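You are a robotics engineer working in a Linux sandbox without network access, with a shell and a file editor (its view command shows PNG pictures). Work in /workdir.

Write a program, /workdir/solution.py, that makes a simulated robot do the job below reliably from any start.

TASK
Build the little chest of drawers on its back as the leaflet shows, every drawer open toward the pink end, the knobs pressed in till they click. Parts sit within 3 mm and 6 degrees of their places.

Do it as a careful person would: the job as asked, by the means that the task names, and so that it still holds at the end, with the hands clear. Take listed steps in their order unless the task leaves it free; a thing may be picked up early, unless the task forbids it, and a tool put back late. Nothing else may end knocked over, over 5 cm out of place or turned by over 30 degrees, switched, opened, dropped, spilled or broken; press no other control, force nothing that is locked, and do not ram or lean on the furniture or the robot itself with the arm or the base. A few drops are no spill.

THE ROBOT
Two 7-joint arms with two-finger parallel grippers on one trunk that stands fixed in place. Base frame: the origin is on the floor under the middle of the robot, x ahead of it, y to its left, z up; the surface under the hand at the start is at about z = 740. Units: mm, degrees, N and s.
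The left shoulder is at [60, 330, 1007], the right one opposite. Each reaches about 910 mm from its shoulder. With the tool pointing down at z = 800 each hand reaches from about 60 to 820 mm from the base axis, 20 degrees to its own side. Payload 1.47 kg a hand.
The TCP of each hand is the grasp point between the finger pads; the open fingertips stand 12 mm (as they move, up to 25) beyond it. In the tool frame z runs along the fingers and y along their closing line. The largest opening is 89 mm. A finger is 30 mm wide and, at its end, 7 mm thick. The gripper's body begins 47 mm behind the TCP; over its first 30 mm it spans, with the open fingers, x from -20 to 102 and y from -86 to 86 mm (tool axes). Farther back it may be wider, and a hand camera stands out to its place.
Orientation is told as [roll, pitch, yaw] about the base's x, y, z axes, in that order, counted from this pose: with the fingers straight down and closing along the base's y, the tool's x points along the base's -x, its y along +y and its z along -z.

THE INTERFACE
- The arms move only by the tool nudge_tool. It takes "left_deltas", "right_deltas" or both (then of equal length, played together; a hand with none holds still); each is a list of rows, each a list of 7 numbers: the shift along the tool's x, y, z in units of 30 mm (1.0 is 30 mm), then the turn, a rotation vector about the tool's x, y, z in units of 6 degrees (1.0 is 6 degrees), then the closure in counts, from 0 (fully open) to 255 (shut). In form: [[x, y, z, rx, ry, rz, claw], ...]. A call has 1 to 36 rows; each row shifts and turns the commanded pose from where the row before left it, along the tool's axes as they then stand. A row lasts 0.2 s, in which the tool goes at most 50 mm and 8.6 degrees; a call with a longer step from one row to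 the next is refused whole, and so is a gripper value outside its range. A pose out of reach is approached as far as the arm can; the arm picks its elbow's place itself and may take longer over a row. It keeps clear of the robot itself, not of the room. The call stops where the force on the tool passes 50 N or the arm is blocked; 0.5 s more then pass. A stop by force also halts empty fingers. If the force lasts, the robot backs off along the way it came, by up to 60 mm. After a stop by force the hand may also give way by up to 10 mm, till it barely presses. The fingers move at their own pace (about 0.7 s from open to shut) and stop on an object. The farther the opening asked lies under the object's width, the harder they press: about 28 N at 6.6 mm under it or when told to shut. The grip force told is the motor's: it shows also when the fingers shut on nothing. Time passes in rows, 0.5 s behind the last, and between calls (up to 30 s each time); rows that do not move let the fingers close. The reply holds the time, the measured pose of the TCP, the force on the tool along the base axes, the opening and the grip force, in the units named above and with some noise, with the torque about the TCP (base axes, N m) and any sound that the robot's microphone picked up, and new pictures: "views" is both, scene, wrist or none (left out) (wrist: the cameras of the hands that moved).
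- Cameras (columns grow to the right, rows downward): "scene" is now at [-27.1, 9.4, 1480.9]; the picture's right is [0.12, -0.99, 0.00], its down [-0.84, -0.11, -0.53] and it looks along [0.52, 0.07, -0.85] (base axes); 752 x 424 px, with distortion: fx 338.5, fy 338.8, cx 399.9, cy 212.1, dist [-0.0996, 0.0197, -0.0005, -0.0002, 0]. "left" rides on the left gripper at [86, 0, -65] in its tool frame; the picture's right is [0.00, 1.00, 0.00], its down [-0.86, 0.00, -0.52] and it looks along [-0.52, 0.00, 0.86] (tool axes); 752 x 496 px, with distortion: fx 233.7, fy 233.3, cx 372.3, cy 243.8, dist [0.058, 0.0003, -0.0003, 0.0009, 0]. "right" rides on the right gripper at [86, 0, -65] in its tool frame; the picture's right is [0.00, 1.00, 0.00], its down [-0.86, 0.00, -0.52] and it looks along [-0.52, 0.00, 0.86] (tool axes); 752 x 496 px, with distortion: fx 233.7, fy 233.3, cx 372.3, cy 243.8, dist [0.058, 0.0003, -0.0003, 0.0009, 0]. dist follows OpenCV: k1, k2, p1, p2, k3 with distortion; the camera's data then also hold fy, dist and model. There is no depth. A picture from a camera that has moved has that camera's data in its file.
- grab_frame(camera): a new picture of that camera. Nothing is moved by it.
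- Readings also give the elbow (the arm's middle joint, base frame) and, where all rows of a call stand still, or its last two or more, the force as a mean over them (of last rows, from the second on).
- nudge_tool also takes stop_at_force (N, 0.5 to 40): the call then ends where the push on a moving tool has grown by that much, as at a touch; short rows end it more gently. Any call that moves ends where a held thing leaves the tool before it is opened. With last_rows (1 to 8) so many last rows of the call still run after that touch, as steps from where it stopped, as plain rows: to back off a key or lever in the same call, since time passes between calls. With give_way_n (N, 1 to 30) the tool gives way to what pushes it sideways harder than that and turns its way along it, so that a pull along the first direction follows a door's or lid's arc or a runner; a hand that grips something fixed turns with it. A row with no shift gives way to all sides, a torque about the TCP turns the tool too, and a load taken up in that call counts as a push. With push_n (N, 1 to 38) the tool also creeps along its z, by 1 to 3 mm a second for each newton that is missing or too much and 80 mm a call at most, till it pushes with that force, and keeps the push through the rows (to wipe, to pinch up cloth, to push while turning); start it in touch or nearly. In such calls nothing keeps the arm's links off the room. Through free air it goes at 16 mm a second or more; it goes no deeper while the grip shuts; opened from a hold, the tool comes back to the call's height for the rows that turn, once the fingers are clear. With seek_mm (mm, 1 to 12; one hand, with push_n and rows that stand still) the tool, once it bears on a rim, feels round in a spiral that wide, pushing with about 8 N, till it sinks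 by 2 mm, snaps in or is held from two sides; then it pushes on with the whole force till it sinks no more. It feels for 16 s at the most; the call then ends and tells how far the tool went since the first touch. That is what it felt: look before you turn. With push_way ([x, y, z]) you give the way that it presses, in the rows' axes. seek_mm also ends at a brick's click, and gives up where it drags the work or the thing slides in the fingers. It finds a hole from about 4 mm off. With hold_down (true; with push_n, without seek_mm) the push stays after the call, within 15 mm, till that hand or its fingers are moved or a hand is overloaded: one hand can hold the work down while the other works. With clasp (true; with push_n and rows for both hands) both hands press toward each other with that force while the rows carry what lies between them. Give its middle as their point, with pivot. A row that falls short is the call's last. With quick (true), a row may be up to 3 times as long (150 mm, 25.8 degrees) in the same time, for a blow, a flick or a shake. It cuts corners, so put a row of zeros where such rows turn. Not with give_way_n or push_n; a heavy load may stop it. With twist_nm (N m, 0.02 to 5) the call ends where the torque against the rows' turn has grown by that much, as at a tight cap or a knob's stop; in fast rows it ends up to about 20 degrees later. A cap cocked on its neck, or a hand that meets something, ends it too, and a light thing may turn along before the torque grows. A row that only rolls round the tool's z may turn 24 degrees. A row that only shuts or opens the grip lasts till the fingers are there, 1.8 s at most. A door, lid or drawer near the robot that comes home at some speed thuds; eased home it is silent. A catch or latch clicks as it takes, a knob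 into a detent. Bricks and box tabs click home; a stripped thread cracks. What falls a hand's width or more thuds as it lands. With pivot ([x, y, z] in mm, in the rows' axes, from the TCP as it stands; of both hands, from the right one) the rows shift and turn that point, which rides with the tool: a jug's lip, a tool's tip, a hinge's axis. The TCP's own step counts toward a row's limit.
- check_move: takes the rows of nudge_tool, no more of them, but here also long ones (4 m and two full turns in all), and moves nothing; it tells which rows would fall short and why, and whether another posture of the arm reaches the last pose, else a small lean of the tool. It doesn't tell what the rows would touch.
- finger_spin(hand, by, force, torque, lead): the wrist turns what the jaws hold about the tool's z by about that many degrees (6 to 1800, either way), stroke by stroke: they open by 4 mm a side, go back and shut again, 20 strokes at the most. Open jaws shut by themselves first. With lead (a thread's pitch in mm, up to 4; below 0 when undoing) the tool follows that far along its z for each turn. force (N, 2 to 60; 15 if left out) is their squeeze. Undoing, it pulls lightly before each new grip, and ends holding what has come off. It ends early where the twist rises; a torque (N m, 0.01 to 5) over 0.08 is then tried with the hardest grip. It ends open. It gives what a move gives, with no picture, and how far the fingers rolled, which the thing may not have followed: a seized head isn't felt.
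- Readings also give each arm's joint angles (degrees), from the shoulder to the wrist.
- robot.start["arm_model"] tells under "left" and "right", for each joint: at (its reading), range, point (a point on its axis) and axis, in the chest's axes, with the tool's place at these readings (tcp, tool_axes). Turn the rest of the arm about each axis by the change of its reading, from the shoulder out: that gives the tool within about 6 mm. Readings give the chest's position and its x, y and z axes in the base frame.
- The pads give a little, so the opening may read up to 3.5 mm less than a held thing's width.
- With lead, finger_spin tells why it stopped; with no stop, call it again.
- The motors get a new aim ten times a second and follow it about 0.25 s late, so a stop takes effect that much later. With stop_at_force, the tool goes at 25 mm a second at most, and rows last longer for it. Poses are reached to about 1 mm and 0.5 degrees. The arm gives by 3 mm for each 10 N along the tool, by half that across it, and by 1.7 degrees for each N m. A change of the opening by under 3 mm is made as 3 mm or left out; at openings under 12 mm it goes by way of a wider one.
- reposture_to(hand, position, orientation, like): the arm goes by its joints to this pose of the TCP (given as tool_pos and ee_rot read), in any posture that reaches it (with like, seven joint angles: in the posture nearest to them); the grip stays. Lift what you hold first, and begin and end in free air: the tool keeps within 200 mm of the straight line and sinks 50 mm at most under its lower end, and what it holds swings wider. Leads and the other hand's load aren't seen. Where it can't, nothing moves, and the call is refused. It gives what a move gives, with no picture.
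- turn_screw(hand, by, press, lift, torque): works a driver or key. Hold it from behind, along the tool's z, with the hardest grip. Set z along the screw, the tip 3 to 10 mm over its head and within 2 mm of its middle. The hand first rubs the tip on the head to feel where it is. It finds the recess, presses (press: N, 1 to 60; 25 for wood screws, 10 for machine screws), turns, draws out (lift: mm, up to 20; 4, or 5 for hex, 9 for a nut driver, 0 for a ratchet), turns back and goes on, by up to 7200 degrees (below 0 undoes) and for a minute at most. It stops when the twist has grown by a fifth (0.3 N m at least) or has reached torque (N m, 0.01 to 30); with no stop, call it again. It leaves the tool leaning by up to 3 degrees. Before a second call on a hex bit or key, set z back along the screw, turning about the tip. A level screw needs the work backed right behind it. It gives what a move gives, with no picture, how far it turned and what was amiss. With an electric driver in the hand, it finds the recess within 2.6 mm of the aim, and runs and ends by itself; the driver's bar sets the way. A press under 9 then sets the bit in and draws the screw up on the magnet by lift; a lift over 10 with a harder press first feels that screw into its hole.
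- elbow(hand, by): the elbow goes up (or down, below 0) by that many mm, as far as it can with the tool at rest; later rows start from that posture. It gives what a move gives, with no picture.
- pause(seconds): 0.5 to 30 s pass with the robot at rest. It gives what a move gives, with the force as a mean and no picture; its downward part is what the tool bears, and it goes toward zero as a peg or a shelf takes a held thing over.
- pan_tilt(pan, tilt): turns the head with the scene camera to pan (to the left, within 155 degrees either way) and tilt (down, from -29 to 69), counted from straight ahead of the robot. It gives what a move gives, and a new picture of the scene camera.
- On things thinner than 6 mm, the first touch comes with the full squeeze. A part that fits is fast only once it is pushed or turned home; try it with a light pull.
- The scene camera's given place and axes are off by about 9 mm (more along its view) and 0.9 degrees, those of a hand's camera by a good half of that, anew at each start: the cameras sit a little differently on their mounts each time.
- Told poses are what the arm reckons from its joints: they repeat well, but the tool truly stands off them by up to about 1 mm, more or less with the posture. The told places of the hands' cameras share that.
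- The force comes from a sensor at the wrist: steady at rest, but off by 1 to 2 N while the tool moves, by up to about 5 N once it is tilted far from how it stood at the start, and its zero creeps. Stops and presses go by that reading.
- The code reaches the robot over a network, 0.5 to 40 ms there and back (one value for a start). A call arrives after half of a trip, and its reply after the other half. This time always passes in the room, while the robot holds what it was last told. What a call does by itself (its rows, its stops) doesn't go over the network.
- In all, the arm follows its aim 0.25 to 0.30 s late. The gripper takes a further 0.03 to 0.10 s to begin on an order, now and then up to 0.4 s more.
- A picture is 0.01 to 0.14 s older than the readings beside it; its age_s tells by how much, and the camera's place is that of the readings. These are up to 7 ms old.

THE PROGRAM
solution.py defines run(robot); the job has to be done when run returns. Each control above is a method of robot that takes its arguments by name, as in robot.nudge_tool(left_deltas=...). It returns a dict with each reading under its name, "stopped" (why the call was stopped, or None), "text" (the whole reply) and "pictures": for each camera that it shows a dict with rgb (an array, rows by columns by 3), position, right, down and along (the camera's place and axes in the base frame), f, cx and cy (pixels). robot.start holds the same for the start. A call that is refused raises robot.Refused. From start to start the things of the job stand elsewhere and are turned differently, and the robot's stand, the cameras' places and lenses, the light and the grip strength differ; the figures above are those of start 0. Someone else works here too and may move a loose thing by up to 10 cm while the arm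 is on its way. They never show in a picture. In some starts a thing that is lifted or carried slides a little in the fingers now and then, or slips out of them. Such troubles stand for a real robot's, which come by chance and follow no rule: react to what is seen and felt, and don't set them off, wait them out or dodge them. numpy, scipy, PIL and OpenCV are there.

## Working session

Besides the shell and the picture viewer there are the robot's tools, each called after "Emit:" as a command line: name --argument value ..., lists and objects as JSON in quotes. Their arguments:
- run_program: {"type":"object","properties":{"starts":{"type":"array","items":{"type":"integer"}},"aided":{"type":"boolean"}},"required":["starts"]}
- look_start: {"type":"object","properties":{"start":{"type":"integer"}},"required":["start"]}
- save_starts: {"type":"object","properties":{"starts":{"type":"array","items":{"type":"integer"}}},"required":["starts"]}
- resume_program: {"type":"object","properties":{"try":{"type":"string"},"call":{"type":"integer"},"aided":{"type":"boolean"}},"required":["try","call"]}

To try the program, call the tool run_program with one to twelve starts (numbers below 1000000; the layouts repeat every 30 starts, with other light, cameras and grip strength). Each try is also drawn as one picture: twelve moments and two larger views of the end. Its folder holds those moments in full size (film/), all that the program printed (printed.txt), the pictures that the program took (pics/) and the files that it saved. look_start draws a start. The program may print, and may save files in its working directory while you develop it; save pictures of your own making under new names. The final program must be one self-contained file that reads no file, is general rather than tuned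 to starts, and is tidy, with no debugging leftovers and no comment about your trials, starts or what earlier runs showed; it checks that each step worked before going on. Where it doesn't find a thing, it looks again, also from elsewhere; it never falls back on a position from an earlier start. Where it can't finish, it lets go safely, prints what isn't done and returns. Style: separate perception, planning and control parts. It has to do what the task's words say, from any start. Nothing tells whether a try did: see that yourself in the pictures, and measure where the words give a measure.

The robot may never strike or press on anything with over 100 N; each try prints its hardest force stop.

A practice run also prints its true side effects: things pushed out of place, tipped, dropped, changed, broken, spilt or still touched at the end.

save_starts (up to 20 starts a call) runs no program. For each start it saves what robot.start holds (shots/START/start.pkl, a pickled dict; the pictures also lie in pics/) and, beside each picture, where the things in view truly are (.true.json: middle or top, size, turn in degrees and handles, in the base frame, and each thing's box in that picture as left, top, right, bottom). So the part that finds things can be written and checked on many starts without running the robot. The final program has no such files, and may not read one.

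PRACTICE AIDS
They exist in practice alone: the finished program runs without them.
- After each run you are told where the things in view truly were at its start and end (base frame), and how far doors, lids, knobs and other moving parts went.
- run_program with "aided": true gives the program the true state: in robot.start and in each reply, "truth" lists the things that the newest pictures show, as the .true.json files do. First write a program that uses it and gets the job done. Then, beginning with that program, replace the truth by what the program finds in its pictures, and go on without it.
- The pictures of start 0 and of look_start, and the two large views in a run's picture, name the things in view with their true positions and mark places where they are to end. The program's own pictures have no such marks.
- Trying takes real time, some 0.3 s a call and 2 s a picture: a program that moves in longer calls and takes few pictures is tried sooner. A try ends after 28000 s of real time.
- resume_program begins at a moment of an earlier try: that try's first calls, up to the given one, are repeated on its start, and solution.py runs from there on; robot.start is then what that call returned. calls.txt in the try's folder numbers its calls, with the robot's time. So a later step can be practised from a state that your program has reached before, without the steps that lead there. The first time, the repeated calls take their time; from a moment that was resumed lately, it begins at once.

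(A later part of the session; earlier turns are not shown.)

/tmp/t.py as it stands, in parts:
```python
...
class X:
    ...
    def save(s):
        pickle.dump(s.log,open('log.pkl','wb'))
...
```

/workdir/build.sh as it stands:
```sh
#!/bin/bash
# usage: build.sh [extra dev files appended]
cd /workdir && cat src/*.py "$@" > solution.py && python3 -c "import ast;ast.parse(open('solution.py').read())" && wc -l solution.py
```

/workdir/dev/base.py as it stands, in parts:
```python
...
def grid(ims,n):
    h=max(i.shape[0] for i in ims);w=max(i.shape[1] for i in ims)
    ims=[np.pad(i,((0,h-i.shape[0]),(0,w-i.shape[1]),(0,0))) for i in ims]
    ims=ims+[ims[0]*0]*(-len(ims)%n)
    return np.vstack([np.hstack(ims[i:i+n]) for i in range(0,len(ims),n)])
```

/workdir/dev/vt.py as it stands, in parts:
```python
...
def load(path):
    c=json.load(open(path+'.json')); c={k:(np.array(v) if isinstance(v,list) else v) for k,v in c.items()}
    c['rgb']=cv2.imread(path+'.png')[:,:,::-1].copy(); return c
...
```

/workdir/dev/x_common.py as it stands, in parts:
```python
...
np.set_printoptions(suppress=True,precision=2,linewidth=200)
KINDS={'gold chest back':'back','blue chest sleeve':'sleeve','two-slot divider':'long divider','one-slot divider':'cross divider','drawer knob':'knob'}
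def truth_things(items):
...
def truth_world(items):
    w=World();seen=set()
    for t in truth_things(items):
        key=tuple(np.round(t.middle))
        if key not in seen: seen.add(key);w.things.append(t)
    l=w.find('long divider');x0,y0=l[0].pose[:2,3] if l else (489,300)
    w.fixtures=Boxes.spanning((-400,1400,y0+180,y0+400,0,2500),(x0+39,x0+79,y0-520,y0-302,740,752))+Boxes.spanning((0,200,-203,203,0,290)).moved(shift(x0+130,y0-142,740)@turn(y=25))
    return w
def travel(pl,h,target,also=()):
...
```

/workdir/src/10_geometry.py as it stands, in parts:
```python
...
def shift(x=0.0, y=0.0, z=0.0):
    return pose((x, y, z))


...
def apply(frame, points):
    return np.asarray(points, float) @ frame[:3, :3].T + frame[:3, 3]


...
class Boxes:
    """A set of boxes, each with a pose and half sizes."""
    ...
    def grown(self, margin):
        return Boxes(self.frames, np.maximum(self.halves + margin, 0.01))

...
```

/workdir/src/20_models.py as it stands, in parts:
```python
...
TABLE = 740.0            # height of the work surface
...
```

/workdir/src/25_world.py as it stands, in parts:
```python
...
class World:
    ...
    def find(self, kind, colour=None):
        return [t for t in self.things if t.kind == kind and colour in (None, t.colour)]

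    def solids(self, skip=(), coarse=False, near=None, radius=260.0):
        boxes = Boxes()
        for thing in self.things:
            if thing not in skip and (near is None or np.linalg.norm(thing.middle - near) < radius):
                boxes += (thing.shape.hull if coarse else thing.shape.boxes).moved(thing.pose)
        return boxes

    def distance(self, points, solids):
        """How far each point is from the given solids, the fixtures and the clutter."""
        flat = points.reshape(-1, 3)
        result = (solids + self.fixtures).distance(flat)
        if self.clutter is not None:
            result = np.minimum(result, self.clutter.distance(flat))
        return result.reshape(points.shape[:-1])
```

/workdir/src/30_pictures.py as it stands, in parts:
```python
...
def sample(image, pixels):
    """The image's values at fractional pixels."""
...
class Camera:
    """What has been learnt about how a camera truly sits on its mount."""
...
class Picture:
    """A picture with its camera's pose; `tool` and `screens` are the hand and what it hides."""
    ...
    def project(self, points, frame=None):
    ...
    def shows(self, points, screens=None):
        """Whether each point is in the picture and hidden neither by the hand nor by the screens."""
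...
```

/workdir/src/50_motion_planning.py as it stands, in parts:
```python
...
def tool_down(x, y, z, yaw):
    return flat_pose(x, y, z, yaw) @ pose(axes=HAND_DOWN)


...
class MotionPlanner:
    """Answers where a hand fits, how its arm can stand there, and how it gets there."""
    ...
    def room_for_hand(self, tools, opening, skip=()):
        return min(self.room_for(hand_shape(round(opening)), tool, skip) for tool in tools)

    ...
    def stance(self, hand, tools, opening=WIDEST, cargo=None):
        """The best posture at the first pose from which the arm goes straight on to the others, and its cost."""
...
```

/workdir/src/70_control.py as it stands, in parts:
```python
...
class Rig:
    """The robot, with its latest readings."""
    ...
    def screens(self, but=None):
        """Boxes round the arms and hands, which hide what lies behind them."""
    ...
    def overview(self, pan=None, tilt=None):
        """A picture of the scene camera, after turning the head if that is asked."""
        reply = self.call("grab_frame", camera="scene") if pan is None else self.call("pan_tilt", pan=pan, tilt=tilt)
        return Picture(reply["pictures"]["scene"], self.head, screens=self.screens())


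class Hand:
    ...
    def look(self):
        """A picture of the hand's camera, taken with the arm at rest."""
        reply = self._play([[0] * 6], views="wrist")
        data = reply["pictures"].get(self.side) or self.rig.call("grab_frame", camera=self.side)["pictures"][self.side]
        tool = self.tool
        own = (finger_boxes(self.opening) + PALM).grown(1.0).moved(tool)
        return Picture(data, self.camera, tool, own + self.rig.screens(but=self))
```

View /workdir/v/a.png

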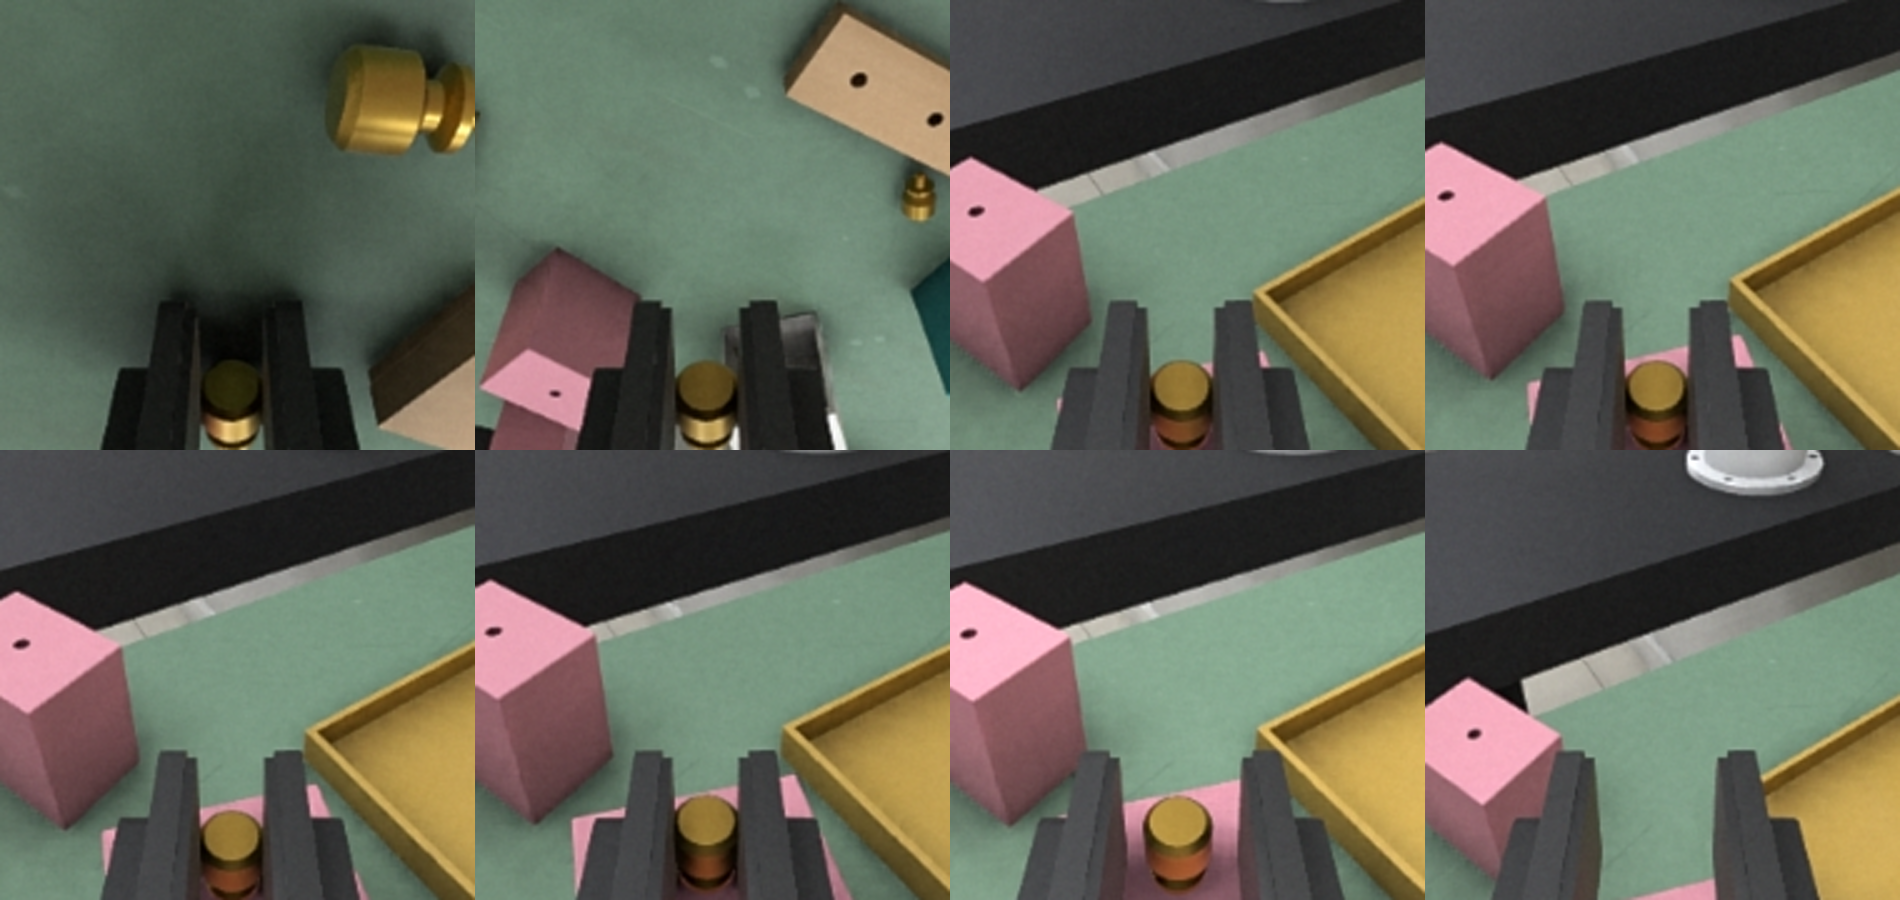

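```bash
cd /workdir && df -h . | tail -1
cat >> dev/x_common.py <<'E'
LOG=[]
_init=Picture.__init__
def _logged(self,data,camera,tool=None,screens=None):
    _init(self,data,camera,tool,screens);self.index=len(LOG)
    LOG.append(dict(position=np.array(data['position']),tool=tool,screens=(self.screens.frames,self.screens.halves),correction=camera.correction.copy()))
def dump_log(extra=None): pickle.dump((LOG,extra),open('log.pkl','wb'))
E
cat > dev/x2.py <<'E'
Picture.__init__=_logged
def vantage(target,yaw,height):
    return tool_down(target[0],target[1],TABLE+height,yaw)@shift(x=0.3*(height+35)-86)
def run(robot):
    rig=Rig(robot);L,R=rig.hands
    tr=robot.start['truth'];tr=tr['things'] if isinstance(tr,dict) else tr
    w=truth_world(tr);pl=MotionPlanner(w,rig.hands)
    def park(h): travel(pl,h,tool_down(290,320 if h is L else -350,1090,90 if h is L else -90))
    park(L);park(R)
    rig.overview(5,54);tr=rig.readings['truth'];tr=tr['things'] if isinstance(tr,dict) else tr
    w=truth_world(tr);pl.world=w
    C=np.mean([t.middle for t in w.find('drawer')],0);B=w.find('back')[0].middle
    def view(h,P,yaw,height):
        for k in np.arange(0,.6,.06):
            Q=P+k*(h.arm.shoulder-P);T=vantage(Q,yaw,height)
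            if pl.room_for_hand([T],89)>25 and pl.stance(h,[T])[1]<3:
                if travel(pl,h,T): h.look();return
        print('no view',h.side,yaw)
    S=(w.find('sleeve')[0].middle+w.find('long divider')[0].middle)/2
    view(L,S,100,230);view(L,C+(0,40,0),45,170);view(L,C+(0,40,0),180,210);view(L,C+(0,40,0),-90,160);view(L,B,-90,220);park(L)
    view(R,C,-90,170);view(R,C+(200,0,0),-40,220);view(R,C+(60,0,0),180,210);view(R,C,90,160);view(R,(B+C)/2+(120,0,0),45,220)
    dump_log(tr)
E
./build.sh dev/x_common.py dev/x2.py
```

```text
/dev/vda        252G  1.7G   80G   2% /
913 solution.py
```

Emit:
run_program --starts '[2,7,12,17,22,27]' --aided true

```text
start 2: the program ran to its end; ended at 46 s after 27 calls; force stops 0; side effects: none; picture: runs/008_start2/film.png
truly, at the start (base frame, mm): gold chest back middle [548.0, 158.0, 748.0], turned 17.0 degrees; blue chest sleeve middle [506.0, 391.0, 770.0], turned -142.0 degrees; two-slot divider middle [639.0, 350.0, 776.0], turned -90.0 degrees; one-slot divider middle [676.0, 350.0, 776.0], turned -90.0 degrees; one-slot divider middle [712.0, 350.0, 776.0], turned -90.0 degrees; pink little drawer middle [411.0, 109.0, 770.0], turned -63.0 degrees; pink little drawer middle [567.0, 11.0, 770.0], turned 57.0 degrees; white little drawer middle [412.0, -2.0, 770.0], turned -179.0 degrees; white little drawer middle [524.0, -84.0, 770.0], turned 49.0 degrees; teal little drawer middle [476.0, -208.0, 770.0], turned 96.0 degrees; teal little drawer middle [576.0, -165.0, 770.0], turned -73.0 degrees; drawer knob middle [613.0, -76.0, 747.0], turned 45.0 degrees; drawer knob middle [765.0, -149.0, 747.0], turned -47.0 degrees; drawer knob middle [725.0, -63.0, 747.0], turned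 20.0 degrees; drawer knob middle [795.0, -195.0, 747.0], turned 70.0 degrees; drawer knob middle [715.0, -216.0, 747.0], turned -120.0 degrees
truly, at the end (base frame, mm): gold chest back middle [548.0, 158.0, 748.0], turned 17.0 degrees; blue chest sleeve middle [506.0, 391.0, 770.0], turned -142.0 degrees; two-slot divider middle [639.0, 350.0, 776.0], turned -90.0 degrees; one-slot divider middle [676.0, 350.0, 776.0], turned -90.0 degrees; one-slot divider middle [712.0, 350.0, 776.0], turned -90.0 degrees; pink little drawer middle [411.0, 109.0, 770.0], turned -63.0 degrees; pink little drawer middle [567.0, 11.0, 770.0], turned 57.0 degrees; white little drawer middle [412.0, -2.0, 770.0], turned -179.0 degrees; white little drawer middle [524.0, -84.0, 770.0], turned 49.0 degrees; teal little drawer middle [476.0, -208.0, 770.0], turned 96.0 degrees; teal little drawer middle [576.0, -165.0, 770.0], turned -73.0 degrees; drawer knob middle [613.0, -76.0, 747.0], turned 45.0 degrees; drawer knob middle [765.0, -149.0, 747.0], turned -47.0 degrees; drawer knob middle [725.0, -63.0, 747.0], turned 20.0 degrees; drawer knob middle [795.0, -195.0, 747.0], turned 70.0 degrees; drawer knob middle [715.0, -216.0, 747.0], turned -120.0 degrees
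left at [ 290.  320. 1090.] q [  7. -48.  -2. 135.  -2.  93. -85.] cost 0.0 n 1 dt 2.3
right at [ 290. -350. 1090.] q [ -13.  -48.    5.  135.    4.   93. -100.] cost 0.0 n 1 dt 2.2
left at [571.37 376.9  970.  ] q [ -7.   8.   2. 106.  -0.  65. -85.] cost 0.0 n 1 dt 2.1
left at [511.66   0.82 910.  ] q [ 36.  20.  -0. 101.   0.  59. -99.] cost 0.0 n 1 dt 1.7
left at [481.83 -16.5  950.  ] q [ 41.  15.  -2. 100.   1.  64.  39.] cost 0.0 n 2 dt 4.3
left at [494.33 -44.   900.  ] q [ 40.  23.   1.  98.  -0.  59. 131.] cost 0.0 n 1 dt 2.6
left at [548.  148.5 960. ] q [ 23.  10.  -3. 106.   1.  64. 110.] cost 0.0 n 1 dt 1.4
left at [ 290.  320. 1090.] q [  8. -48.  -3. 135.  -2.  93. -84.] cost 0.0 n 2 dt 5.4
right at [494.33 -81.   910.  ] q [ 29.   9.   1. 115.  -0.  55. -60.] cost 0.0 n 1 dt 2.1
right at [663.54 -79.01 960.  ] q [  22.   39.    1.   62.   -1.   78. -117.] cost 0.0 n 1 dt 1.9
right at [541.83 -56.5  950.  ] q [28. 17.  2. 98. -1. 65. 30.] cost 0.0 n 2 dt 4.5
right at [494.33 -29.   900.  ] q [ 33.  15.   1. 110.  -0.  56. 125.] cost 0.0 n 1 dt 2.7
right at [613.    34.63 960.  ] q [ 61.  56. -62.  55.  47.  90. 150.] cost 2.1 n 1 dt 2.9

start 7: the program ran to its end; ended at 57 s after 32 calls; force stops 0; side effects: none; picture: runs/008_start7/film.png
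truly, at the start (base frame, mm): gold chest back middle [359.0, 232.0, 748.0], turned -155.0 degrees; blue chest sleeve middle [356.0, 448.0, 770.0], turned -75.0 degrees; two-slot divider middle [489.0, 400.0, 776.0], turned -90.0 degrees; one-slot divider middle [526.0, 400.0, 776.0], turned -90.0 degrees; one-slot divider middle [562.0, 400.0, 776.0], turned -90.0 degrees; pink little drawer middle [291.0, 54.0, 770.0], turned -137.0 degrees; pink little drawer middle [421.0, 80.0, 770.0], turned -64.0 degrees; white little drawer middle [301.0, -32.0, 770.0], turned -80.0 degrees; white little drawer middle [456.0, -15.0, 770.0], turned 121.0 degrees; teal little drawer middle [417.0, -166.0, 770.0], turned -19.0 degrees; teal little drawer middle [462.0, -98.0, 770.0], turned 179.0 degrees; drawer knob middle [589.0, 100.0, 747.0], turned -43.0 degrees; drawer knob middle [693.0, -57.0, 747.0], turned -100.0 degrees; drawer knob middle [389.0, -70.0, 747.0], turned 6.0 degrees; drawer knob middle [515.0, -53.0, 747.0], turned -5.0 degrees; drawer knob middle [510.0, 192.0, 747.0], turned 33.0 degrees
truly, at the end (base frame, mm): gold chest back middle [359.0, 232.0, 748.0], turned -155.0 degrees; blue chest sleeve middle [356.0, 448.0, 770.0], turned -75.0 degrees; two-slot divider middle [489.0, 400.0, 776.0], turned -90.0 degrees; one-slot divider middle [526.0, 400.0, 776.0], turned -90.0 degrees; one-slot divider middle [562.0, 400.0, 776.0], turned -90.0 degrees; pink little drawer middle [291.0, 54.0, 770.0], turned -137.0 degrees; pink little drawer middle [421.0, 80.0, 770.0], turned -64.0 degrees; white little drawer middle [301.0, -32.0, 770.0], turned -80.0 degrees; white little drawer middle [456.0, -15.0, 770.0], turned 121.0 degrees; teal little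 drawer middle [417.0, -166.0, 770.0], turned -19.0 degrees; teal little drawer middle [462.0, -98.0, 770.0], turned 179.0 degrees; drawer knob middle [589.0, 100.0, 747.0], turned -43.0 degrees; drawer knob middle [693.0, -57.0, 747.0], turned -100.0 degrees; drawer knob middle [389.0, -70.0, 747.0], turned 6.0 degrees; drawer knob middle [515.0, -53.0, 747.0], turned -5.0 degrees; drawer knob middle [510.0, 192.0, 747.0], turned 33.0 degrees
left at [ 290.  320. 1090.] q [  2. -48.   0. 135.   0.  93. -88.] cost 0.0 n 3 dt 6.9
right at [ 290. -350. 1090.] q [ -5. -48.   0. 135.   0.  93. -95.] cost 0.0 n 1 dt 1.8
left at [421.37 430.4  970.  ] q [-17. -18.   1. 135.   1.  63. -96.] cost 0.0 n 1 dt 1.6
  rep None [ 38.65   2.18   2.29 124.27  -0.11  53.55 -94.  ] [-9.45  0.12  9.51 -0.07 -0.49  0.05  0.4 ]
left at [408.66  27.82 910.  ] q [ 39.   2.   2. 124.  -0.  54. -94.] cost 0.0 n 1 dt 2.0
  rep None [ 36.27  -0.05   6.8  123.41  -0.26  56.7  -24.3 ] [-5.97 -0.05  5.9  -0.01  0.26  0.   -0.3 ]
  rep None [ 43.34  -2.41   1.7  122.61   0.08  59.8   45.  ] [-13.24  -0.19  13.1    0.09   0.52  -0.2   -0.3 ]
left at [378.83  10.5  950.  ] q [ 43.  -2.   2. 123.   0.  60.  45.] cost 0.0 n 2 dt 4.3
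left at [391.33 -17.   900.  ] q [ 49.   6.  -3. 121.   0.  53. 136.] cost 0.0 n 1 dt 2.7
left at [359.  222.5 960. ] q [ 23. -30.  -2. 146.  -1.  64. 111.] cost 0.0 n 1 dt 2.4
left at [ 290.  320. 1090.] q [  2. -48.   0. 135.   0.  93. -88.] cost 0.0 n 2 dt 5.5
right at [391.33 -54.   910.  ] q [ 43.  -3.  -3. 131.  -0.  53. -50.] cost 0.0 n 1 dt 1.9
right at [598.61 -35.61 960.  ] q [  28.   29.    1.   79.   -1.   72. -111.] cost 0.0 n 1 dt 2.0
right at [438.83 -29.5  950.  ] q [ 46.   4.  -8. 116.   1.  61.  38.] cost 0.0 n 2 dt 4.6
  rep None [ 40.52   3.93   4.26 123.93  -0.37  52.15 135.  ] [ 10.58   0.17 -10.76  -0.23   1.07   0.25  -0.9 ]
right at [391.33  -2.   900.  ] q [ 41.   4.   4. 124.  -0.  52. 135.] cost 0.0 n 1 dt 2.7
right at [475.78  82.09 960.  ] q [  -7.   57.   86.   84.  -57.   90. -149.] cost 2.9 n 4 dt 8.8

start 12: the program ran to its end; ended at 48 s after 29 calls; force stops 0; side effects: none; picture: runs/008_start12/film.png
truly, at the start (base frame, mm): gold chest back middle [510.0, 204.0, 748.0], turned 88.0 degrees; blue chest sleeve middle [447.0, 412.0, 770.0], turned 56.0 degrees; two-slot divider middle [589.0, 400.0, 776.0], turned -90.0 degrees; one-slot divider middle [626.0, 400.0, 776.0], turned -90.0 degrees; one-slot divider middle [662.0, 400.0, 776.0], turned -90.0 degrees; pink little drawer middle [434.0, 66.0, 770.0], turned -117.0 degrees; pink little drawer middle [552.0, 57.0, 770.0], turned -93.0 degrees; white little drawer middle [351.0, 77.0, 770.0], turned -87.0 degrees; white little drawer middle [491.0, -21.0, 770.0], turned -58.0 degrees; teal little drawer middle [401.0, -139.0, 770.0], turned -92.0 degrees; teal little drawer middle [595.0, -57.0, 770.0], turned 76.0 degrees; drawer knob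 middle [679.0, -22.0, 747.0], turned 139.0 degrees; drawer knob middle [630.0, 231.0, 747.0], turned 131.0 degrees; drawer knob middle [560.0, -180.0, 747.0], turned -102.0 degrees; drawer knob middle [497.0, -155.0, 747.0], turned -49.0 degrees; drawer knob middle [664.0, 109.0, 747.0], turned 28.0 degrees
truly, at the end (base frame, mm): gold chest back middle [510.0, 204.0, 748.0], turned 88.0 degrees; blue chest sleeve middle [447.0, 412.0, 770.0], turned 56.0 degrees; two-slot divider middle [589.0, 400.0, 776.0], turned -90.0 degrees; one-slot divider middle [626.0, 400.0, 776.0], turned -90.0 degrees; one-slot divider middle [662.0, 400.0, 776.0], turned -90.0 degrees; pink little drawer middle [434.0, 66.0, 770.0], turned -117.0 degrees; pink little drawer middle [552.0, 57.0, 770.0], turned -93.0 degrees; white little drawer middle [351.0, 77.0, 770.0], turned -87.0 degrees; white little drawer middle [491.0, -21.0, 770.0], turned -58.0 degrees; teal little drawer middle [401.0, -139.0, 770.0], turned -92.0 degrees; teal little drawer middle [595.0, -57.0, 770.0], turned 76.0 degrees; drawer knob middle [679.0, -22.0, 747.0], turned 139.0 degrees; drawer knob middle [630.0, 231.0, 747.0], turned 131.0 degrees; drawer knob middle [560.0, -180.0, 747.0], turned -102.0 degrees; drawer knob middle [497.0, -155.0, 747.0], turned -49.0 degrees; drawer knob middle [664.0, 109.0, 747.0], turned 28.0 degrees
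left at [ 290.  320. 1090.] q [  5. -48.  -1. 135.  -1.  93. -86.] cost 0.0 n 3 dt 7.0
right at [ 290. -350. 1090.] q [ -5. -48.  -0. 135.  -0.  93. -95.] cost 0.0 n 1 dt 2.0
left at [516.87 412.4  970.  ] q [  3.  -1. -13. 118.  -0.  63. -90.] cost 0.0 n 1 dt 1.7
left at [487.99  54.49 910.  ] q [  32.   11.    1.  113.   -0.   56. -102.] cost 0.0 n 1 dt 1.3
left at [458.17  37.17 950.  ] q [ 41.   6.  -4. 113.   0.  61.  36.] cost 0.0 n 2 dt 4.3
left at [470.67   9.67 900.  ] q [ 38.  14.   0. 111.  -0.  55. 128.] cost 0.0 n 1 dt 2.6
  rep None [ -7.34   0.6   24.21 117.56  -0.28  61.9  107.  ] [ 6.24 -0.1  -6.41 -0.06  0.18  0.1  -0.4 ]
left at [510.  194.5 960. ] q [ -7.   1.  24. 118.  -0.  62. 107.] cost 0.2 n 1 dt 1.8
left at [ 290.  320. 1090.] q [  7. -48.  -2. 135.  -2.  93. -85.] cost 0.0 n 2 dt 5.3
right at [470.67 -27.33 910.  ] q [ 39.  11.  -2. 113.   1.  56. -54.] cost 0.0 n 1 dt 1.9
right at [641.31 -28.56 960.  ] q [  28.   40.   -1.   62.    1.   79. -113.] cost 0.0 n 1 dt 1.9
right at [518.17  -2.83 950.  ] q [34. 19.  2. 96. -1. 66. 36.] cost 0.0 n 2 dt 4.5
right at [470.67  24.67 900.  ] q [ 40.  17.   1. 106.  -0.  57. 131.] cost 0.0 n 1 dt 2.7
right at [584.03  81.48 960.  ] q [ 66.  59. -67.  53.  52.  93. 154.] cost 2.8 n 1 dt 2.9

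start 17: the program ran to its end; ended at 48 s after 29 calls; force stops 0; side effects: none; picture: runs/008_start17/film.png
truly, at the start (base frame, mm): gold chest back middle [425.0, 114.0, 748.0], turned -12.0 degrees; blue chest sleeve middle [366.0, 368.0, 770.0], turned -172.0 degrees; two-slot divider middle [539.0, 300.0, 776.0], turned -90.0 degrees; one-slot divider middle [576.0, 300.0, 776.0], turned -90.0 degrees; one-slot divider middle [612.0, 300.0, 776.0], turned -90.0 degrees; pink little drawer middle [295.0, -112.0, 770.0], turned -124.0 degrees; pink little drawer middle [510.0, -16.0, 770.0], turned -105.0 degrees; white little drawer middle [325.0, -19.0, 770.0], turned -17.0 degrees; white little drawer middle [409.0, -22.0, 770.0], turned -78.0 degrees; teal little drawer middle [487.0, -104.0, 770.0], turned -87.0 degrees; teal little drawer middle [458.0, -216.0, 770.0], turned 64.0 degrees; drawer knob middle [631.0, 144.0, 747.0], turned 133.0 degrees; drawer knob middle [537.0, -255.0, 747.0], turned 143.0 degrees; drawer knob middle [630.0, -107.0, 747.0], turned -51.0 degrees; drawer knob middle [654.0, -193.0, 747.0], turned 26.0 degrees; drawer knob middle [437.0, -119.0, 747.0], turned 0.0 degrees
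truly, at the end (base frame, mm): gold chest back middle [425.0, 114.0, 748.0], turned -12.0 degrees; blue chest sleeve middle [366.0, 368.0, 770.0], turned -172.0 degrees; two-slot divider middle [539.0, 300.0, 776.0], turned -90.0 degrees; one-slot divider middle [576.0, 300.0, 776.0], turned -90.0 degrees; one-slot divider middle [612.0, 300.0, 776.0], turned -90.0 degrees; pink little drawer middle [295.0, -112.0, 770.0], turned -124.0 degrees; pink little drawer middle [510.0, -16.0, 770.0], turned -105.0 degrees; white little drawer middle [325.0, -19.0, 770.0], turned -17.0 degrees; white little drawer middle [409.0, -22.0, 770.0], turned -78.0 degrees; teal little drawer middle [487.0, -104.0, 770.0], turned -87.0 degrees; teal little drawer middle [458.0, -216.0, 770.0], turned 64.0 degrees; drawer knob middle [631.0, 144.0, 747.0], turned 133.0 degrees; drawer knob middle [537.0, -255.0, 747.0], turned 143.0 degrees; drawer knob middle [630.0, -107.0, 747.0], turned -51.0 degrees; drawer knob middle [654.0, -193.0, 747.0], turned 26.0 degrees; drawer knob middle [437.0, -119.0, 747.0], turned 0.0 degrees
left at [ 290.  320. 1090.] q [  2. -48.   0. 135.   0.  93. -88.] cost 0.0 n 2 dt 2.9
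right at [ 290. -350. 1090.] q [ -5. -48.   0. 135.   0.  93. -95.] cost 0.0 n 1 dt 2.1
left at [451.37 340.4  970.  ] q [ -4. -15.   2. 132.   1.  63. -82.] cost 0.0 n 1 dt 1.5
left at [431.32 -24.18 910.  ] q [ 42.  11.   2. 112.  -1.  56. -91.] cost 0.0 n 1 dt 1.6
left at [401.5 -41.5 950. ] q [ 51.   7.  -4. 111.   1.  62.  47.] cost 0.0 n 2 dt 4.2
left at [414. -69. 900.] q [ 54.  16.  -6. 108.   2.  56. 137.] cost 0.0 n 1 dt 2.6
left at [425.  104.5 960. ] q [ 34.  -7.  -3. 126.  -0.  61. 122.] cost 0.0 n 1 dt 2.1
left at [ 290.  320. 1090.] q [  2. -48.   0. 135.   0.  93. -88.] cost 0.0 n 3 dt 6.4
right at [ 414. -106.  910.] q [ 29.  -5.   3. 133.   0.  53. -58.] cost 0.0 n 1 dt 1.8
right at [621.28 -87.61 960.  ] q [  24.   29.   -1.   80.    1.   72. -117.] cost 0.0 n 1 dt 2.0
right at [461.5 -81.5 950. ] q [ 22.   2.  10. 118.  -0.  60.  32.] cost 0.0 n 2 dt 4.5
  rep None [ 33.84   0.85   4.12 127.62  -0.08  51.53 128.  ] [-5.84 -0.05  5.88  0.08 -0.02  0.07  0.  ]
right at [414. -54. 900.] q [ 34.   1.   4. 128.  -0.  52. 128.] cost 0.0 n 1 dt 2.7
right at [546.22  22.97 960.  ] q [ 80.  45. -67.  81.  41.  81. 148.] cost 2.1 n 1 dt 3.0

start 22: the program ran to its end; ended at 49 s after 28 calls; force stops 0; side effects: none; picture: runs/008_start22/film.png
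truly, at the start (base frame, mm): gold chest back middle [539.0, 203.0, 748.0], turned 102.0 degrees; blue chest sleeve middle [454.0, 377.0, 770.0], turned 177.0 degrees; two-slot divider middle [589.0, 400.0, 776.0], turned -90.0 degrees; one-slot divider middle [626.0, 400.0, 776.0], turned -90.0 degrees; one-slot divider middle [662.0, 400.0, 776.0], turned -90.0 degrees; pink little drawer middle [374.0, 106.0, 770.0], turned 109.0 degrees; pink little drawer middle [461.0, 60.0, 770.0], turned -63.0 degrees; white little drawer middle [395.0, -26.0, 770.0], turned -68.0 degrees; white little drawer middle [514.0, -38.0, 770.0], turned -99.0 degrees; teal little drawer middle [475.0, -135.0, 770.0], turned -73.0 degrees; teal little drawer middle [598.0, -27.0, 770.0], turned -113.0 degrees; drawer knob middle [784.0, -79.0, 747.0], turned 10.0 degrees; drawer knob middle [682.0, 212.0, 747.0], turned 174.0 degrees; drawer knob middle [615.0, 33.0, 747.0], turned -72.0 degrees; drawer knob middle [661.0, 271.0, 747.0], turned 117.0 degrees; drawer knob middle [592.0, -146.0, 747.0], turned -12.0 degrees
truly, at the end (base frame, mm): gold chest back middle [539.0, 203.0, 748.0], turned 102.0 degrees; blue chest sleeve middle [454.0, 377.0, 770.0], turned 177.0 degrees; two-slot divider middle [589.0, 400.0, 776.0], turned -90.0 degrees; one-slot divider middle [626.0, 400.0, 776.0], turned -90.0 degrees; one-slot divider middle [662.0, 400.0, 776.0], turned -90.0 degrees; pink little drawer middle [374.0, 106.0, 770.0], turned 109.0 degrees; pink little drawer middle [461.0, 60.0, 770.0], turned -63.0 degrees; white little drawer middle [395.0, -26.0, 770.0], turned -68.0 degrees; white little drawer middle [514.0, -38.0, 770.0], turned -99.0 degrees; teal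 little drawer middle [475.0, -135.0, 770.0], turned -73.0 degrees; teal little drawer middle [598.0, -27.0, 770.0], turned -113.0 degrees; drawer knob middle [784.0, -79.0, 747.0], turned 10.0 degrees; drawer knob middle [682.0, 212.0, 747.0], turned 174.0 degrees; drawer knob middle [615.0, 33.0, 747.0], turned -72.0 degrees; drawer knob middle [661.0, 271.0, 747.0], turned 117.0 degrees; drawer knob middle [592.0, -146.0, 747.0], turned -12.0 degrees
left at [ 290.  320. 1090.] q [  8. -48.  -3. 135.  -2.  93. -84.] cost 0.0 n 2 dt 2.9
right at [ 290. -350. 1090.] q [ -5. -48.  -0. 135.  -0.  93. -95.] cost 0.0 n 1 dt 1.8
left at [520.37 394.9  970.  ] q [ -8.  -1.  -0. 118.  -0.  63. -88.] cost 0.0 n 1 dt 1.7
left at [486.82  47.32 910.  ] q [  31.   11.    3.  113.   -1.   56. -101.] cost 0.0 n 1 dt 2.4
left at [457.  30. 950.] q [ 38.   6.  -1. 112.   0.  61.  37.] cost 0.0 n 2 dt 4.3
left at [469.5   2.5 900. ] q [ 37.  14.   2. 111.  -0.  55. 129.] cost 0.0 n 1 dt 2.6
left at [539.  193.5 960. ] q [ 15.   6.   1. 111.  -0.  63. 106.] cost 0.0 n 1 dt 2.1
left at [ 290.  320. 1090.] q [  8. -48.  -3. 135.  -2.  93. -84.] cost 0.0 n 2 dt 5.4
right at [469.5 -34.5 910. ] q [ 35.  10.   1. 114.  -0.  56. -54.] cost 0.0 n 1 dt 2.7
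right at [640.21 -35.3  960.  ] q [  27.   39.    0.   64.   -0.   78. -113.] cost 0.0 n 1 dt 2.0
right at [517. -10. 950.] q [35. 18.  0. 97. -0. 65. 35.] cost 0.0 n 2 dt 4.5
right at [469.5  17.5 900. ] q [ 41.  16.  -1. 107.   0.  56. 130.] cost 0.0 n 1 dt 2.7
right at [597.11  77.64 960.  ] q [ 61.  60. -64.  47.  51.  94. 155.] cost 2.9 n 1 dt 2.1

start 27: the program ran to its end; ended at 45 s after 29 calls; force stops 0; side effects: none; picture: runs/008_start27/film.png
truly, at the start (base frame, mm): gold chest back middle [442.0, 102.0, 748.0], turned -91.0 degrees; blue chest sleeve middle [318.0, 256.0, 770.0], turned -90.0 degrees; two-slot divider middle [489.0, 300.0, 776.0], turned -90.0 degrees; one-slot divider middle [526.0, 300.0, 776.0], turned -90.0 degrees; one-slot divider middle [562.0, 300.0, 776.0], turned -90.0 degrees; pink little drawer middle [323.0, 26.0, 770.0], turned -92.0 degrees; pink little drawer middle [415.0, -64.0, 770.0], turned -44.0 degrees; white little drawer middle [321.0, -101.0, 770.0], turned -61.0 degrees; white little drawer middle [419.0, -140.0, 770.0], turned 163.0 degrees; teal little drawer middle [348.0, -257.0, 770.0], turned -111.0 degrees; teal little drawer middle [420.0, -211.0, 770.0], turned -88.0 degrees; drawer knob middle [644.0, -242.0, 747.0], turned 53.0 degrees; drawer knob middle [573.0, 71.0, 747.0], turned 31.0 degrees; drawer knob middle [512.0, -269.0, 747.0], turned -154.0 degrees; drawer knob middle [512.0, -158.0, 747.0], turned 116.0 degrees; drawer knob middle [469.0, -249.0, 747.0], turned 57.0 degrees
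truly, at the end (base frame, mm): gold chest back middle [442.0, 102.0, 748.0], turned -91.0 degrees; blue chest sleeve middle [318.0, 256.0, 770.0], turned -90.0 degrees; two-slot divider middle [489.0, 300.0, 776.0], turned -90.0 degrees; one-slot divider middle [526.0, 300.0, 776.0], turned -90.0 degrees; one-slot divider middle [562.0, 300.0, 776.0], turned -90.0 degrees; pink little drawer middle [323.0, 26.0, 770.0], turned -92.0 degrees; pink little drawer middle [415.0, -64.0, 770.0], turned -44.0 degrees; white little drawer middle [321.0, -101.0, 770.0], turned -61.0 degrees; white little drawer middle [419.0, -140.0, 770.0], turned 163.0 degrees; teal little drawer middle [348.0, -257.0, 770.0], turned -111.0 degrees; teal little drawer middle [420.0, -211.0, 770.0], turned -88.0 degrees; drawer knob middle [644.0, -242.0, 747.0], turned 53.0 degrees; drawer knob middle [573.0, 71.0, 747.0], turned 31.0 degrees; drawer knob middle [512.0, -269.0, 747.0], turned -154.0 degrees; drawer knob middle [512.0, -158.0, 747.0], turned 116.0 degrees; drawer knob middle [469.0, -249.0, 747.0], turned 57.0 degrees
left at [ 290.  320. 1090.] q [  2. -48.   0. 135.   0.  93. -88.] cost 0.0 n 2 dt 3.0
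right at [ 290. -350. 1090.] q [ -5. -48.   0. 135.   0.  93. -95.] cost 0.0 n 1 dt 2.0
left at [402.37 284.4  970.  ] q [  9. -24.  -1. 140.  -0.  64. -72.] cost 0.0 n 1 dt 1.3
left at [391.66 -67.18 910.  ] q [ 51.  12.  -1. 111.   0.  56. -85.] cost 0.0 n 1 dt 2.3
  rep None [ 53.32   9.     0.63 108.85  -0.11  62.16  54.  ] [ 4.68  0.   -4.83  0.05  0.61 -0.06 -0.5 ]
left at [361.83 -84.5  950.  ] q [ 53.   9.   1. 109.  -0.  62.  54.] cost 0.0 n 2 dt 4.2
left at [ 374.33 -112.    900.  ] q [ 71.  18. -18. 106.   7.  57. 140.] cost 0.2 n 1 dt 2.4
  rep None [ 34.9   -3.22  -3.   121.78  -0.19  61.43 122.  ] [ 8.    0.02 -7.9  -0.18 -0.51  0.27  0.6 ]
left at [442.   92.5 960. ] q [ 35.  -3.  -3. 122.  -0.  61. 122.] cost 0.0 n 1 dt 1.6
left at [ 290.  320. 1090.] q [  2. -48.   0. 135.   0.  93. -88.] cost 0.0 n 3 dt 6.3
right at [ 374.33 -149.    910.  ] q [ 30. -16.  -0. 144.  -0.  53. -60.] cost 0.0 n 1 dt 1.6
right at [ 581.61 -130.61  960.  ] q [  21.   17.    0.   96.   -0.   67. -119.] cost 0.0 n 1 dt 2.0
  rep None [ 32.51  -8.96  -2.81 129.58  -0.51  59.37  30.  ] [-4.91 -0.24  4.61  0.32  1.01 -0.27 -0.9 ]
right at [ 421.83 -124.5   950.  ] q [ 33.  -9.  -3. 130.  -1.  59.  30.] cost 0.0 n 2 dt 4.4
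  rep None [ 39.25  -9.79  -2.66 139.25  -0.59  50.53 127.  ] [-5.85 -0.11  5.86  0.05  1.09  0.07 -0.7 ]
right at [374.33 -97.   900.  ] q [ 39. -10.  -3. 139.  -1.  51. 127.] cost 0.0 n 1 dt 2.7
right at [534.88  -4.53 960.  ] q [ 79.  33. -59.  90.  29.  74. 151.] cost 2.2 n 1 dt 1.9
```

```bash
cd /workdir && cat >> dev/base.py <<'E'
exec(open('dev/x_common.py').read())
def load_run(d):
    """pictures of a run in the order taken, with fresh cameras"""
    log,extra=pickle.load(open(d+'/log.pkl','rb'));cams={k:Camera() for k in ('scene','left','right')};out=[]
    files=[(f[:-5],np.array(json.load(open(f))['position'])) for f in sorted(glob.glob(d+'/pics/*.json')) if 'true' not in f]
    k=0
    for e in log:
        c=[i for i,(f,p) in enumerate(files) if np.abs(p-e['position']).max()<.06 and (i>=k or 'pics/000' in f)]
        if not c: out.append(None);continue
        f=files[c[0]][0];k=max(k,c[0]+1);name=f.split('_')[-1]
        p=Picture(vt.load(f),cams[name],e['tool'],Boxes(*e['screens']));p.name=name;p.file=f;p.logged=e['correction'];p.index=len(out);out.append(p)
    return out,cams,extra
E
python3 - <<'E'
exec(open('dev/base.py').read())
P,cams,tr=load_run('runs/008_start27');print([p.file[-12:] for p in P])
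vt.save('v/a.png',grid([cv2.resize(p.rgb,None,fx=.8,fy=.8,interpolation=cv2.INTER_AREA) for p in P[:9]],3))
E
```

```text
['cs/005_scene', 'ics/007_left', 'ics/009_left', 'ics/013_left', 'ics/016_left', 'ics/018_left', 'cs/025_right', 'cs/027_right', 'cs/031_right', 'cs/034_right', 'cs/036_right']
```

View /workdir/v/a.png

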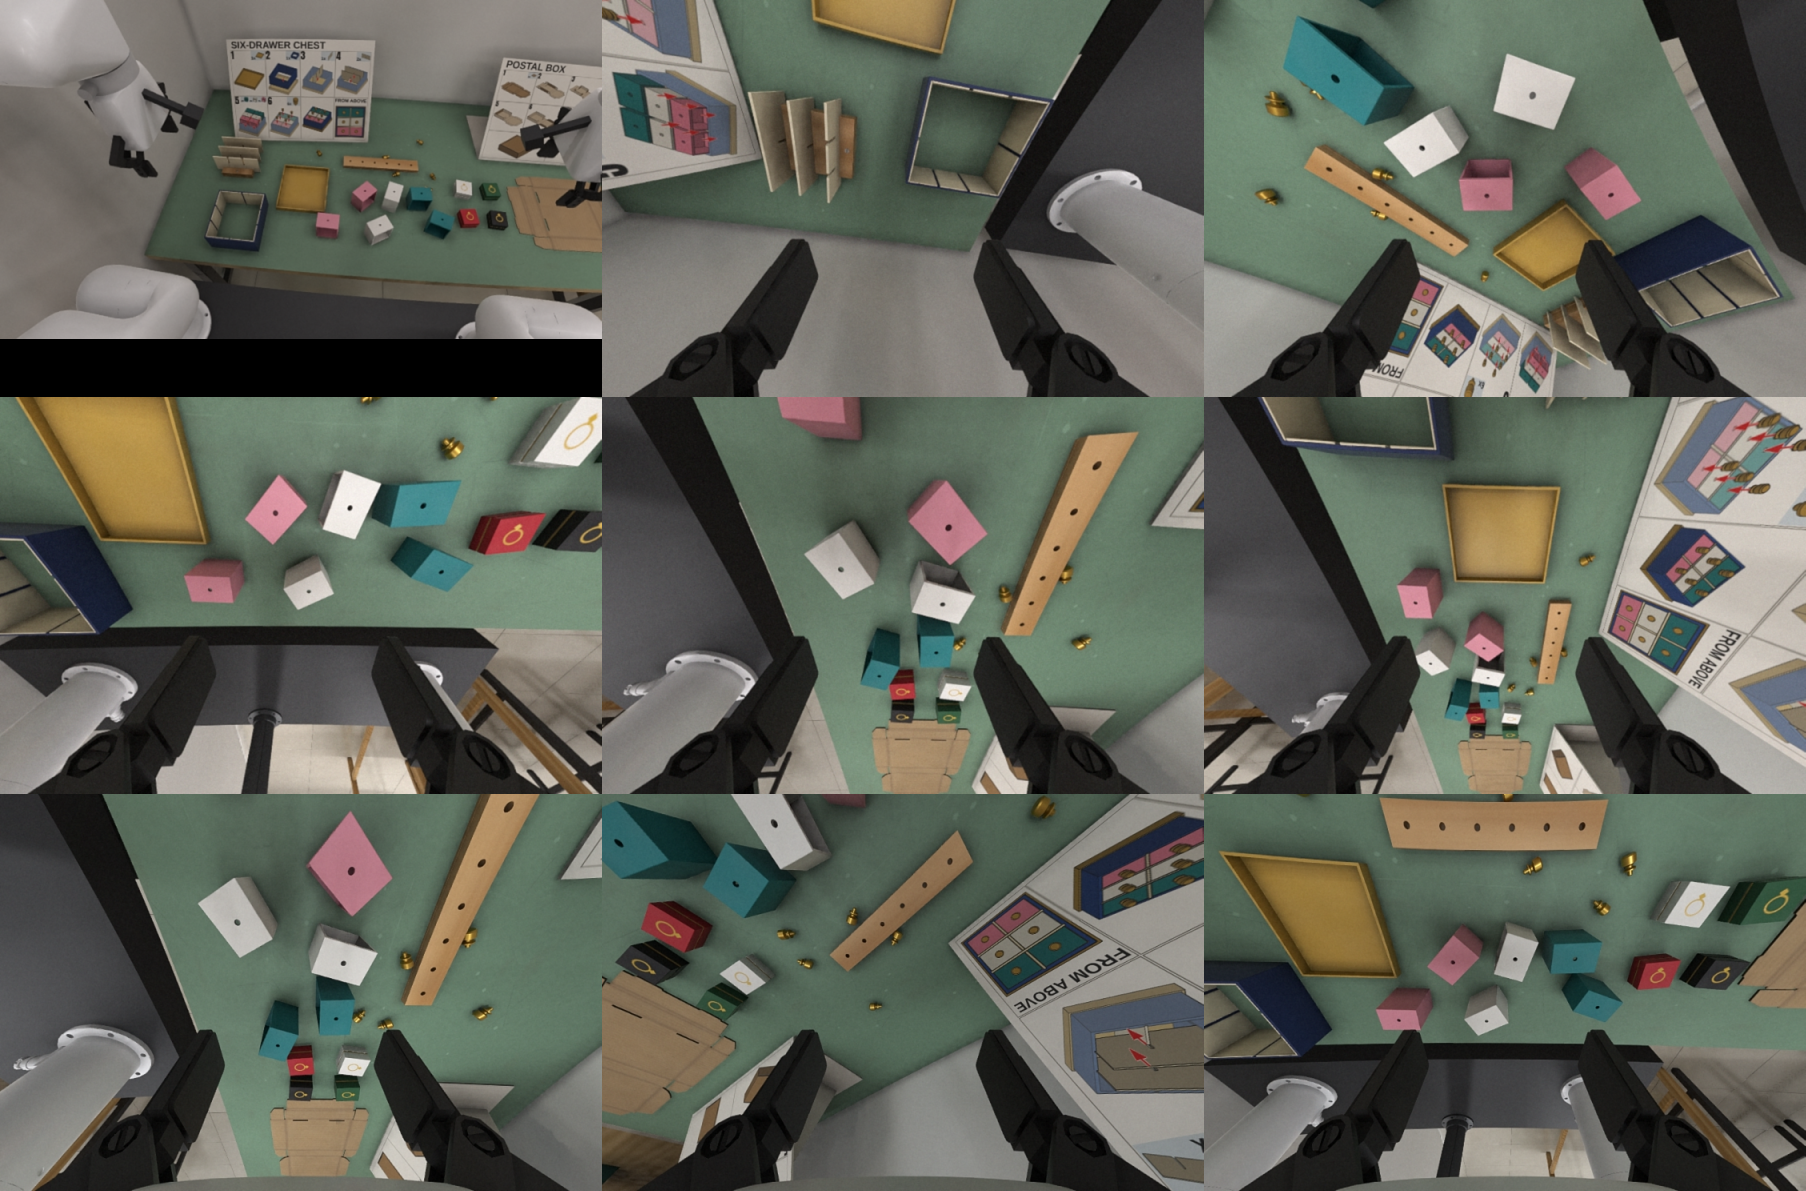

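```bash
cd /workdir && cat > dev/c1.py <<'E'
exec(open('dev/base.py').read())
def table_colour(p):
    im=p.smooth[::3,::3].reshape(-1,3)+2
    u=np.log(im[:,0]/im[:,1]);v=np.log(im[:,2]/im[:,1])
    m=(u<-.08)&(u>-.6)&(v<-.05)&(v>-.6)&(im[:,1]>40)
    return np.median(im[m],0),m.mean()
D={}
for d in sorted(glob.glob('runs/008_*')):
    P,cams,tr=load_run(d);w=truth_world(tr)
    print(d,[ (p.name[0],*np.round(table_colour(p)[0]).astype(int).tolist()) for p in (P[0],P[1],P[3],P[6],P[8])])
    for p in P:
        tc,_=table_colour(p);f=np.log((p.smooth+2)/tc)
        for t in w.things:
            if t.kind=='drawer': pts=np.array([(x,y,60) for x in (-14,14) for y in (-6,6)]+[(s*27,y,z) for s in (1,-1) for y in (-4,4) for z in (25,35)]+[(x,19,z) for x in (-8,8) for z in (25,35)],float)
            elif t.kind=='back': pts=np.array([(x,y,3) for x in (-40,0,40) for y in (-40,0,40)],float)
            elif t.kind=='sleeve': pts=np.array([(s*62.5,y,30) for s in (1,-1) for y in (-30,0,30)]+[(x,s*68,30) for s in (1,-1) for x in (-30,0,30)],float)
            elif 'divider' in t.kind: pts=np.array([(x,s*1.5,45) for s in (1,-1) for x in (-40,40)],float)
            else: continue
            Q=apply(t.pose,pts);Q=Q[np.linalg.norm(Q-p.eye,axis=1)<(350 if p.name!='scene' else 2000)]
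            if not len(Q): continue
            ok=p.shows(Q,w.solids().grown(-.3))
            if ok.any(): D.setdefault(t.colour or t.kind,[]).append(sample(f,p.project(Q[ok])))
        Q=np.array([(x,y,740) for x in range(350,600,25) for y in range(-250,450,25)],float);Q=Q[(w.solids(coarse=True)+w.fixtures).distance(Q)>25]
        ok=p.shows(Q,w.solids(coarse=True).grown(12))
        if ok.any(): D.setdefault('table',[]).append(sample(f,p.project(Q[ok])))
for k,v in D.items():
    v=np.concatenate(v);c=np.c_[v[:,0]-v[:,1],v[:,2]-v[:,1],v[:,1]]
    print(k,len(v),'u',np.percentile(c[:,0],[5,20,50,80,95]),'v',np.percentile(c[:,1],[5,20,50,80,95]),'l',np.percentile(c[:,2],[5,20,50,80,95]))
P,cams,tr=load_run('runs/008_start27')
vt.save('v/a.png',cv2.resize(P[0].rgb[60:240,90:290],None,fx=4,fy=4,interpolation=cv2.INTER_CUBIC))
E
python3 dev/c1.py
```

```text
runs/008_start12 [('s', 112, 129, 101), ('l', 79, 98, 78), ('l', 95, 116, 94), ('r', 103, 124, 100), ('r', 102, 122, 99)]
runs/008_start17 [('s', 104, 124, 102), ('l', 101, 119, 93), ('l', 128, 151, 119), ('r', 106, 127, 105), ('r', 109, 130, 107)]
runs/008_start2 [('s', 88, 111, 99), ('l', 69, 89, 84), ('l', 87, 112, 105), ('r', 104, 130, 119), ('r', 103, 130, 118)]
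runs/008_start22 [('s', 119, 138, 109), ('l', 108, 128, 101), ('l', 126, 146, 118), ('r', 97, 111, 88), ('r', 97, 112, 89)]
runs/008_start27 [('s', 81, 96, 80), ('l', 83, 99, 84), ('l', 106, 126, 108), ('r', 96, 117, 100), ('r', 89, 109, 93)]
runs/008_start7 [('s', 88, 109, 93), ('l', 86, 107, 91), ('l', 86, 107, 91), ('r', 96, 120, 103), ('r', 92, 115, 99)]
back 265 u [0.37 0.39 0.41 0.42 0.43] v [-0.55 -0.53 -0.5  -0.38 -0.28] l [-0.07  0.01  0.09  0.15  0.22]
sleeve 61 u [-0.09 -0.04  0.02  0.08  0.19] v [0.11 0.18 0.37 0.58 0.66] l [-1.53 -1.31 -0.91 -0.7  -0.43]
long divider 22 u [0.25 0.26 0.26 0.28 0.29] v [-0.05 -0.04 -0.02 -0.01  0.01] l [-0.19 -0.12  0.02  0.18  0.29]
cross divider 43 u [0.25 0.28 0.29 0.3  0.31] v [-0.07 -0.05 -0.04 -0.03 -0.01] l [-0.37 -0.29 -0.18 -0.05  0.05]
pink 916 u [0.17 0.56 0.59 0.62 0.64] v [0.06 0.19 0.24 0.26 0.27] l [-0.67 -0.55 -0.23  0.12  0.18]
white 906 u [0.05 0.18 0.21 0.22 0.24] v [0.02 0.06 0.12 0.14 0.16] l [-0.41 -0.18  0.13  0.52  0.6 ]
teal 819 u [-0.84 -0.69 -0.53 -0.4  -0.01] v [0.03 0.1  0.15 0.19 0.2 ] l [-0.95 -0.74 -0.45  0.04  0.1 ]
table 3484 u [-0.02 -0.01  0.    0.02  0.21] v [-0.02 -0.01  0.    0.02  0.05] l [-0.26 -0.11 -0.    0.08  0.15]
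```

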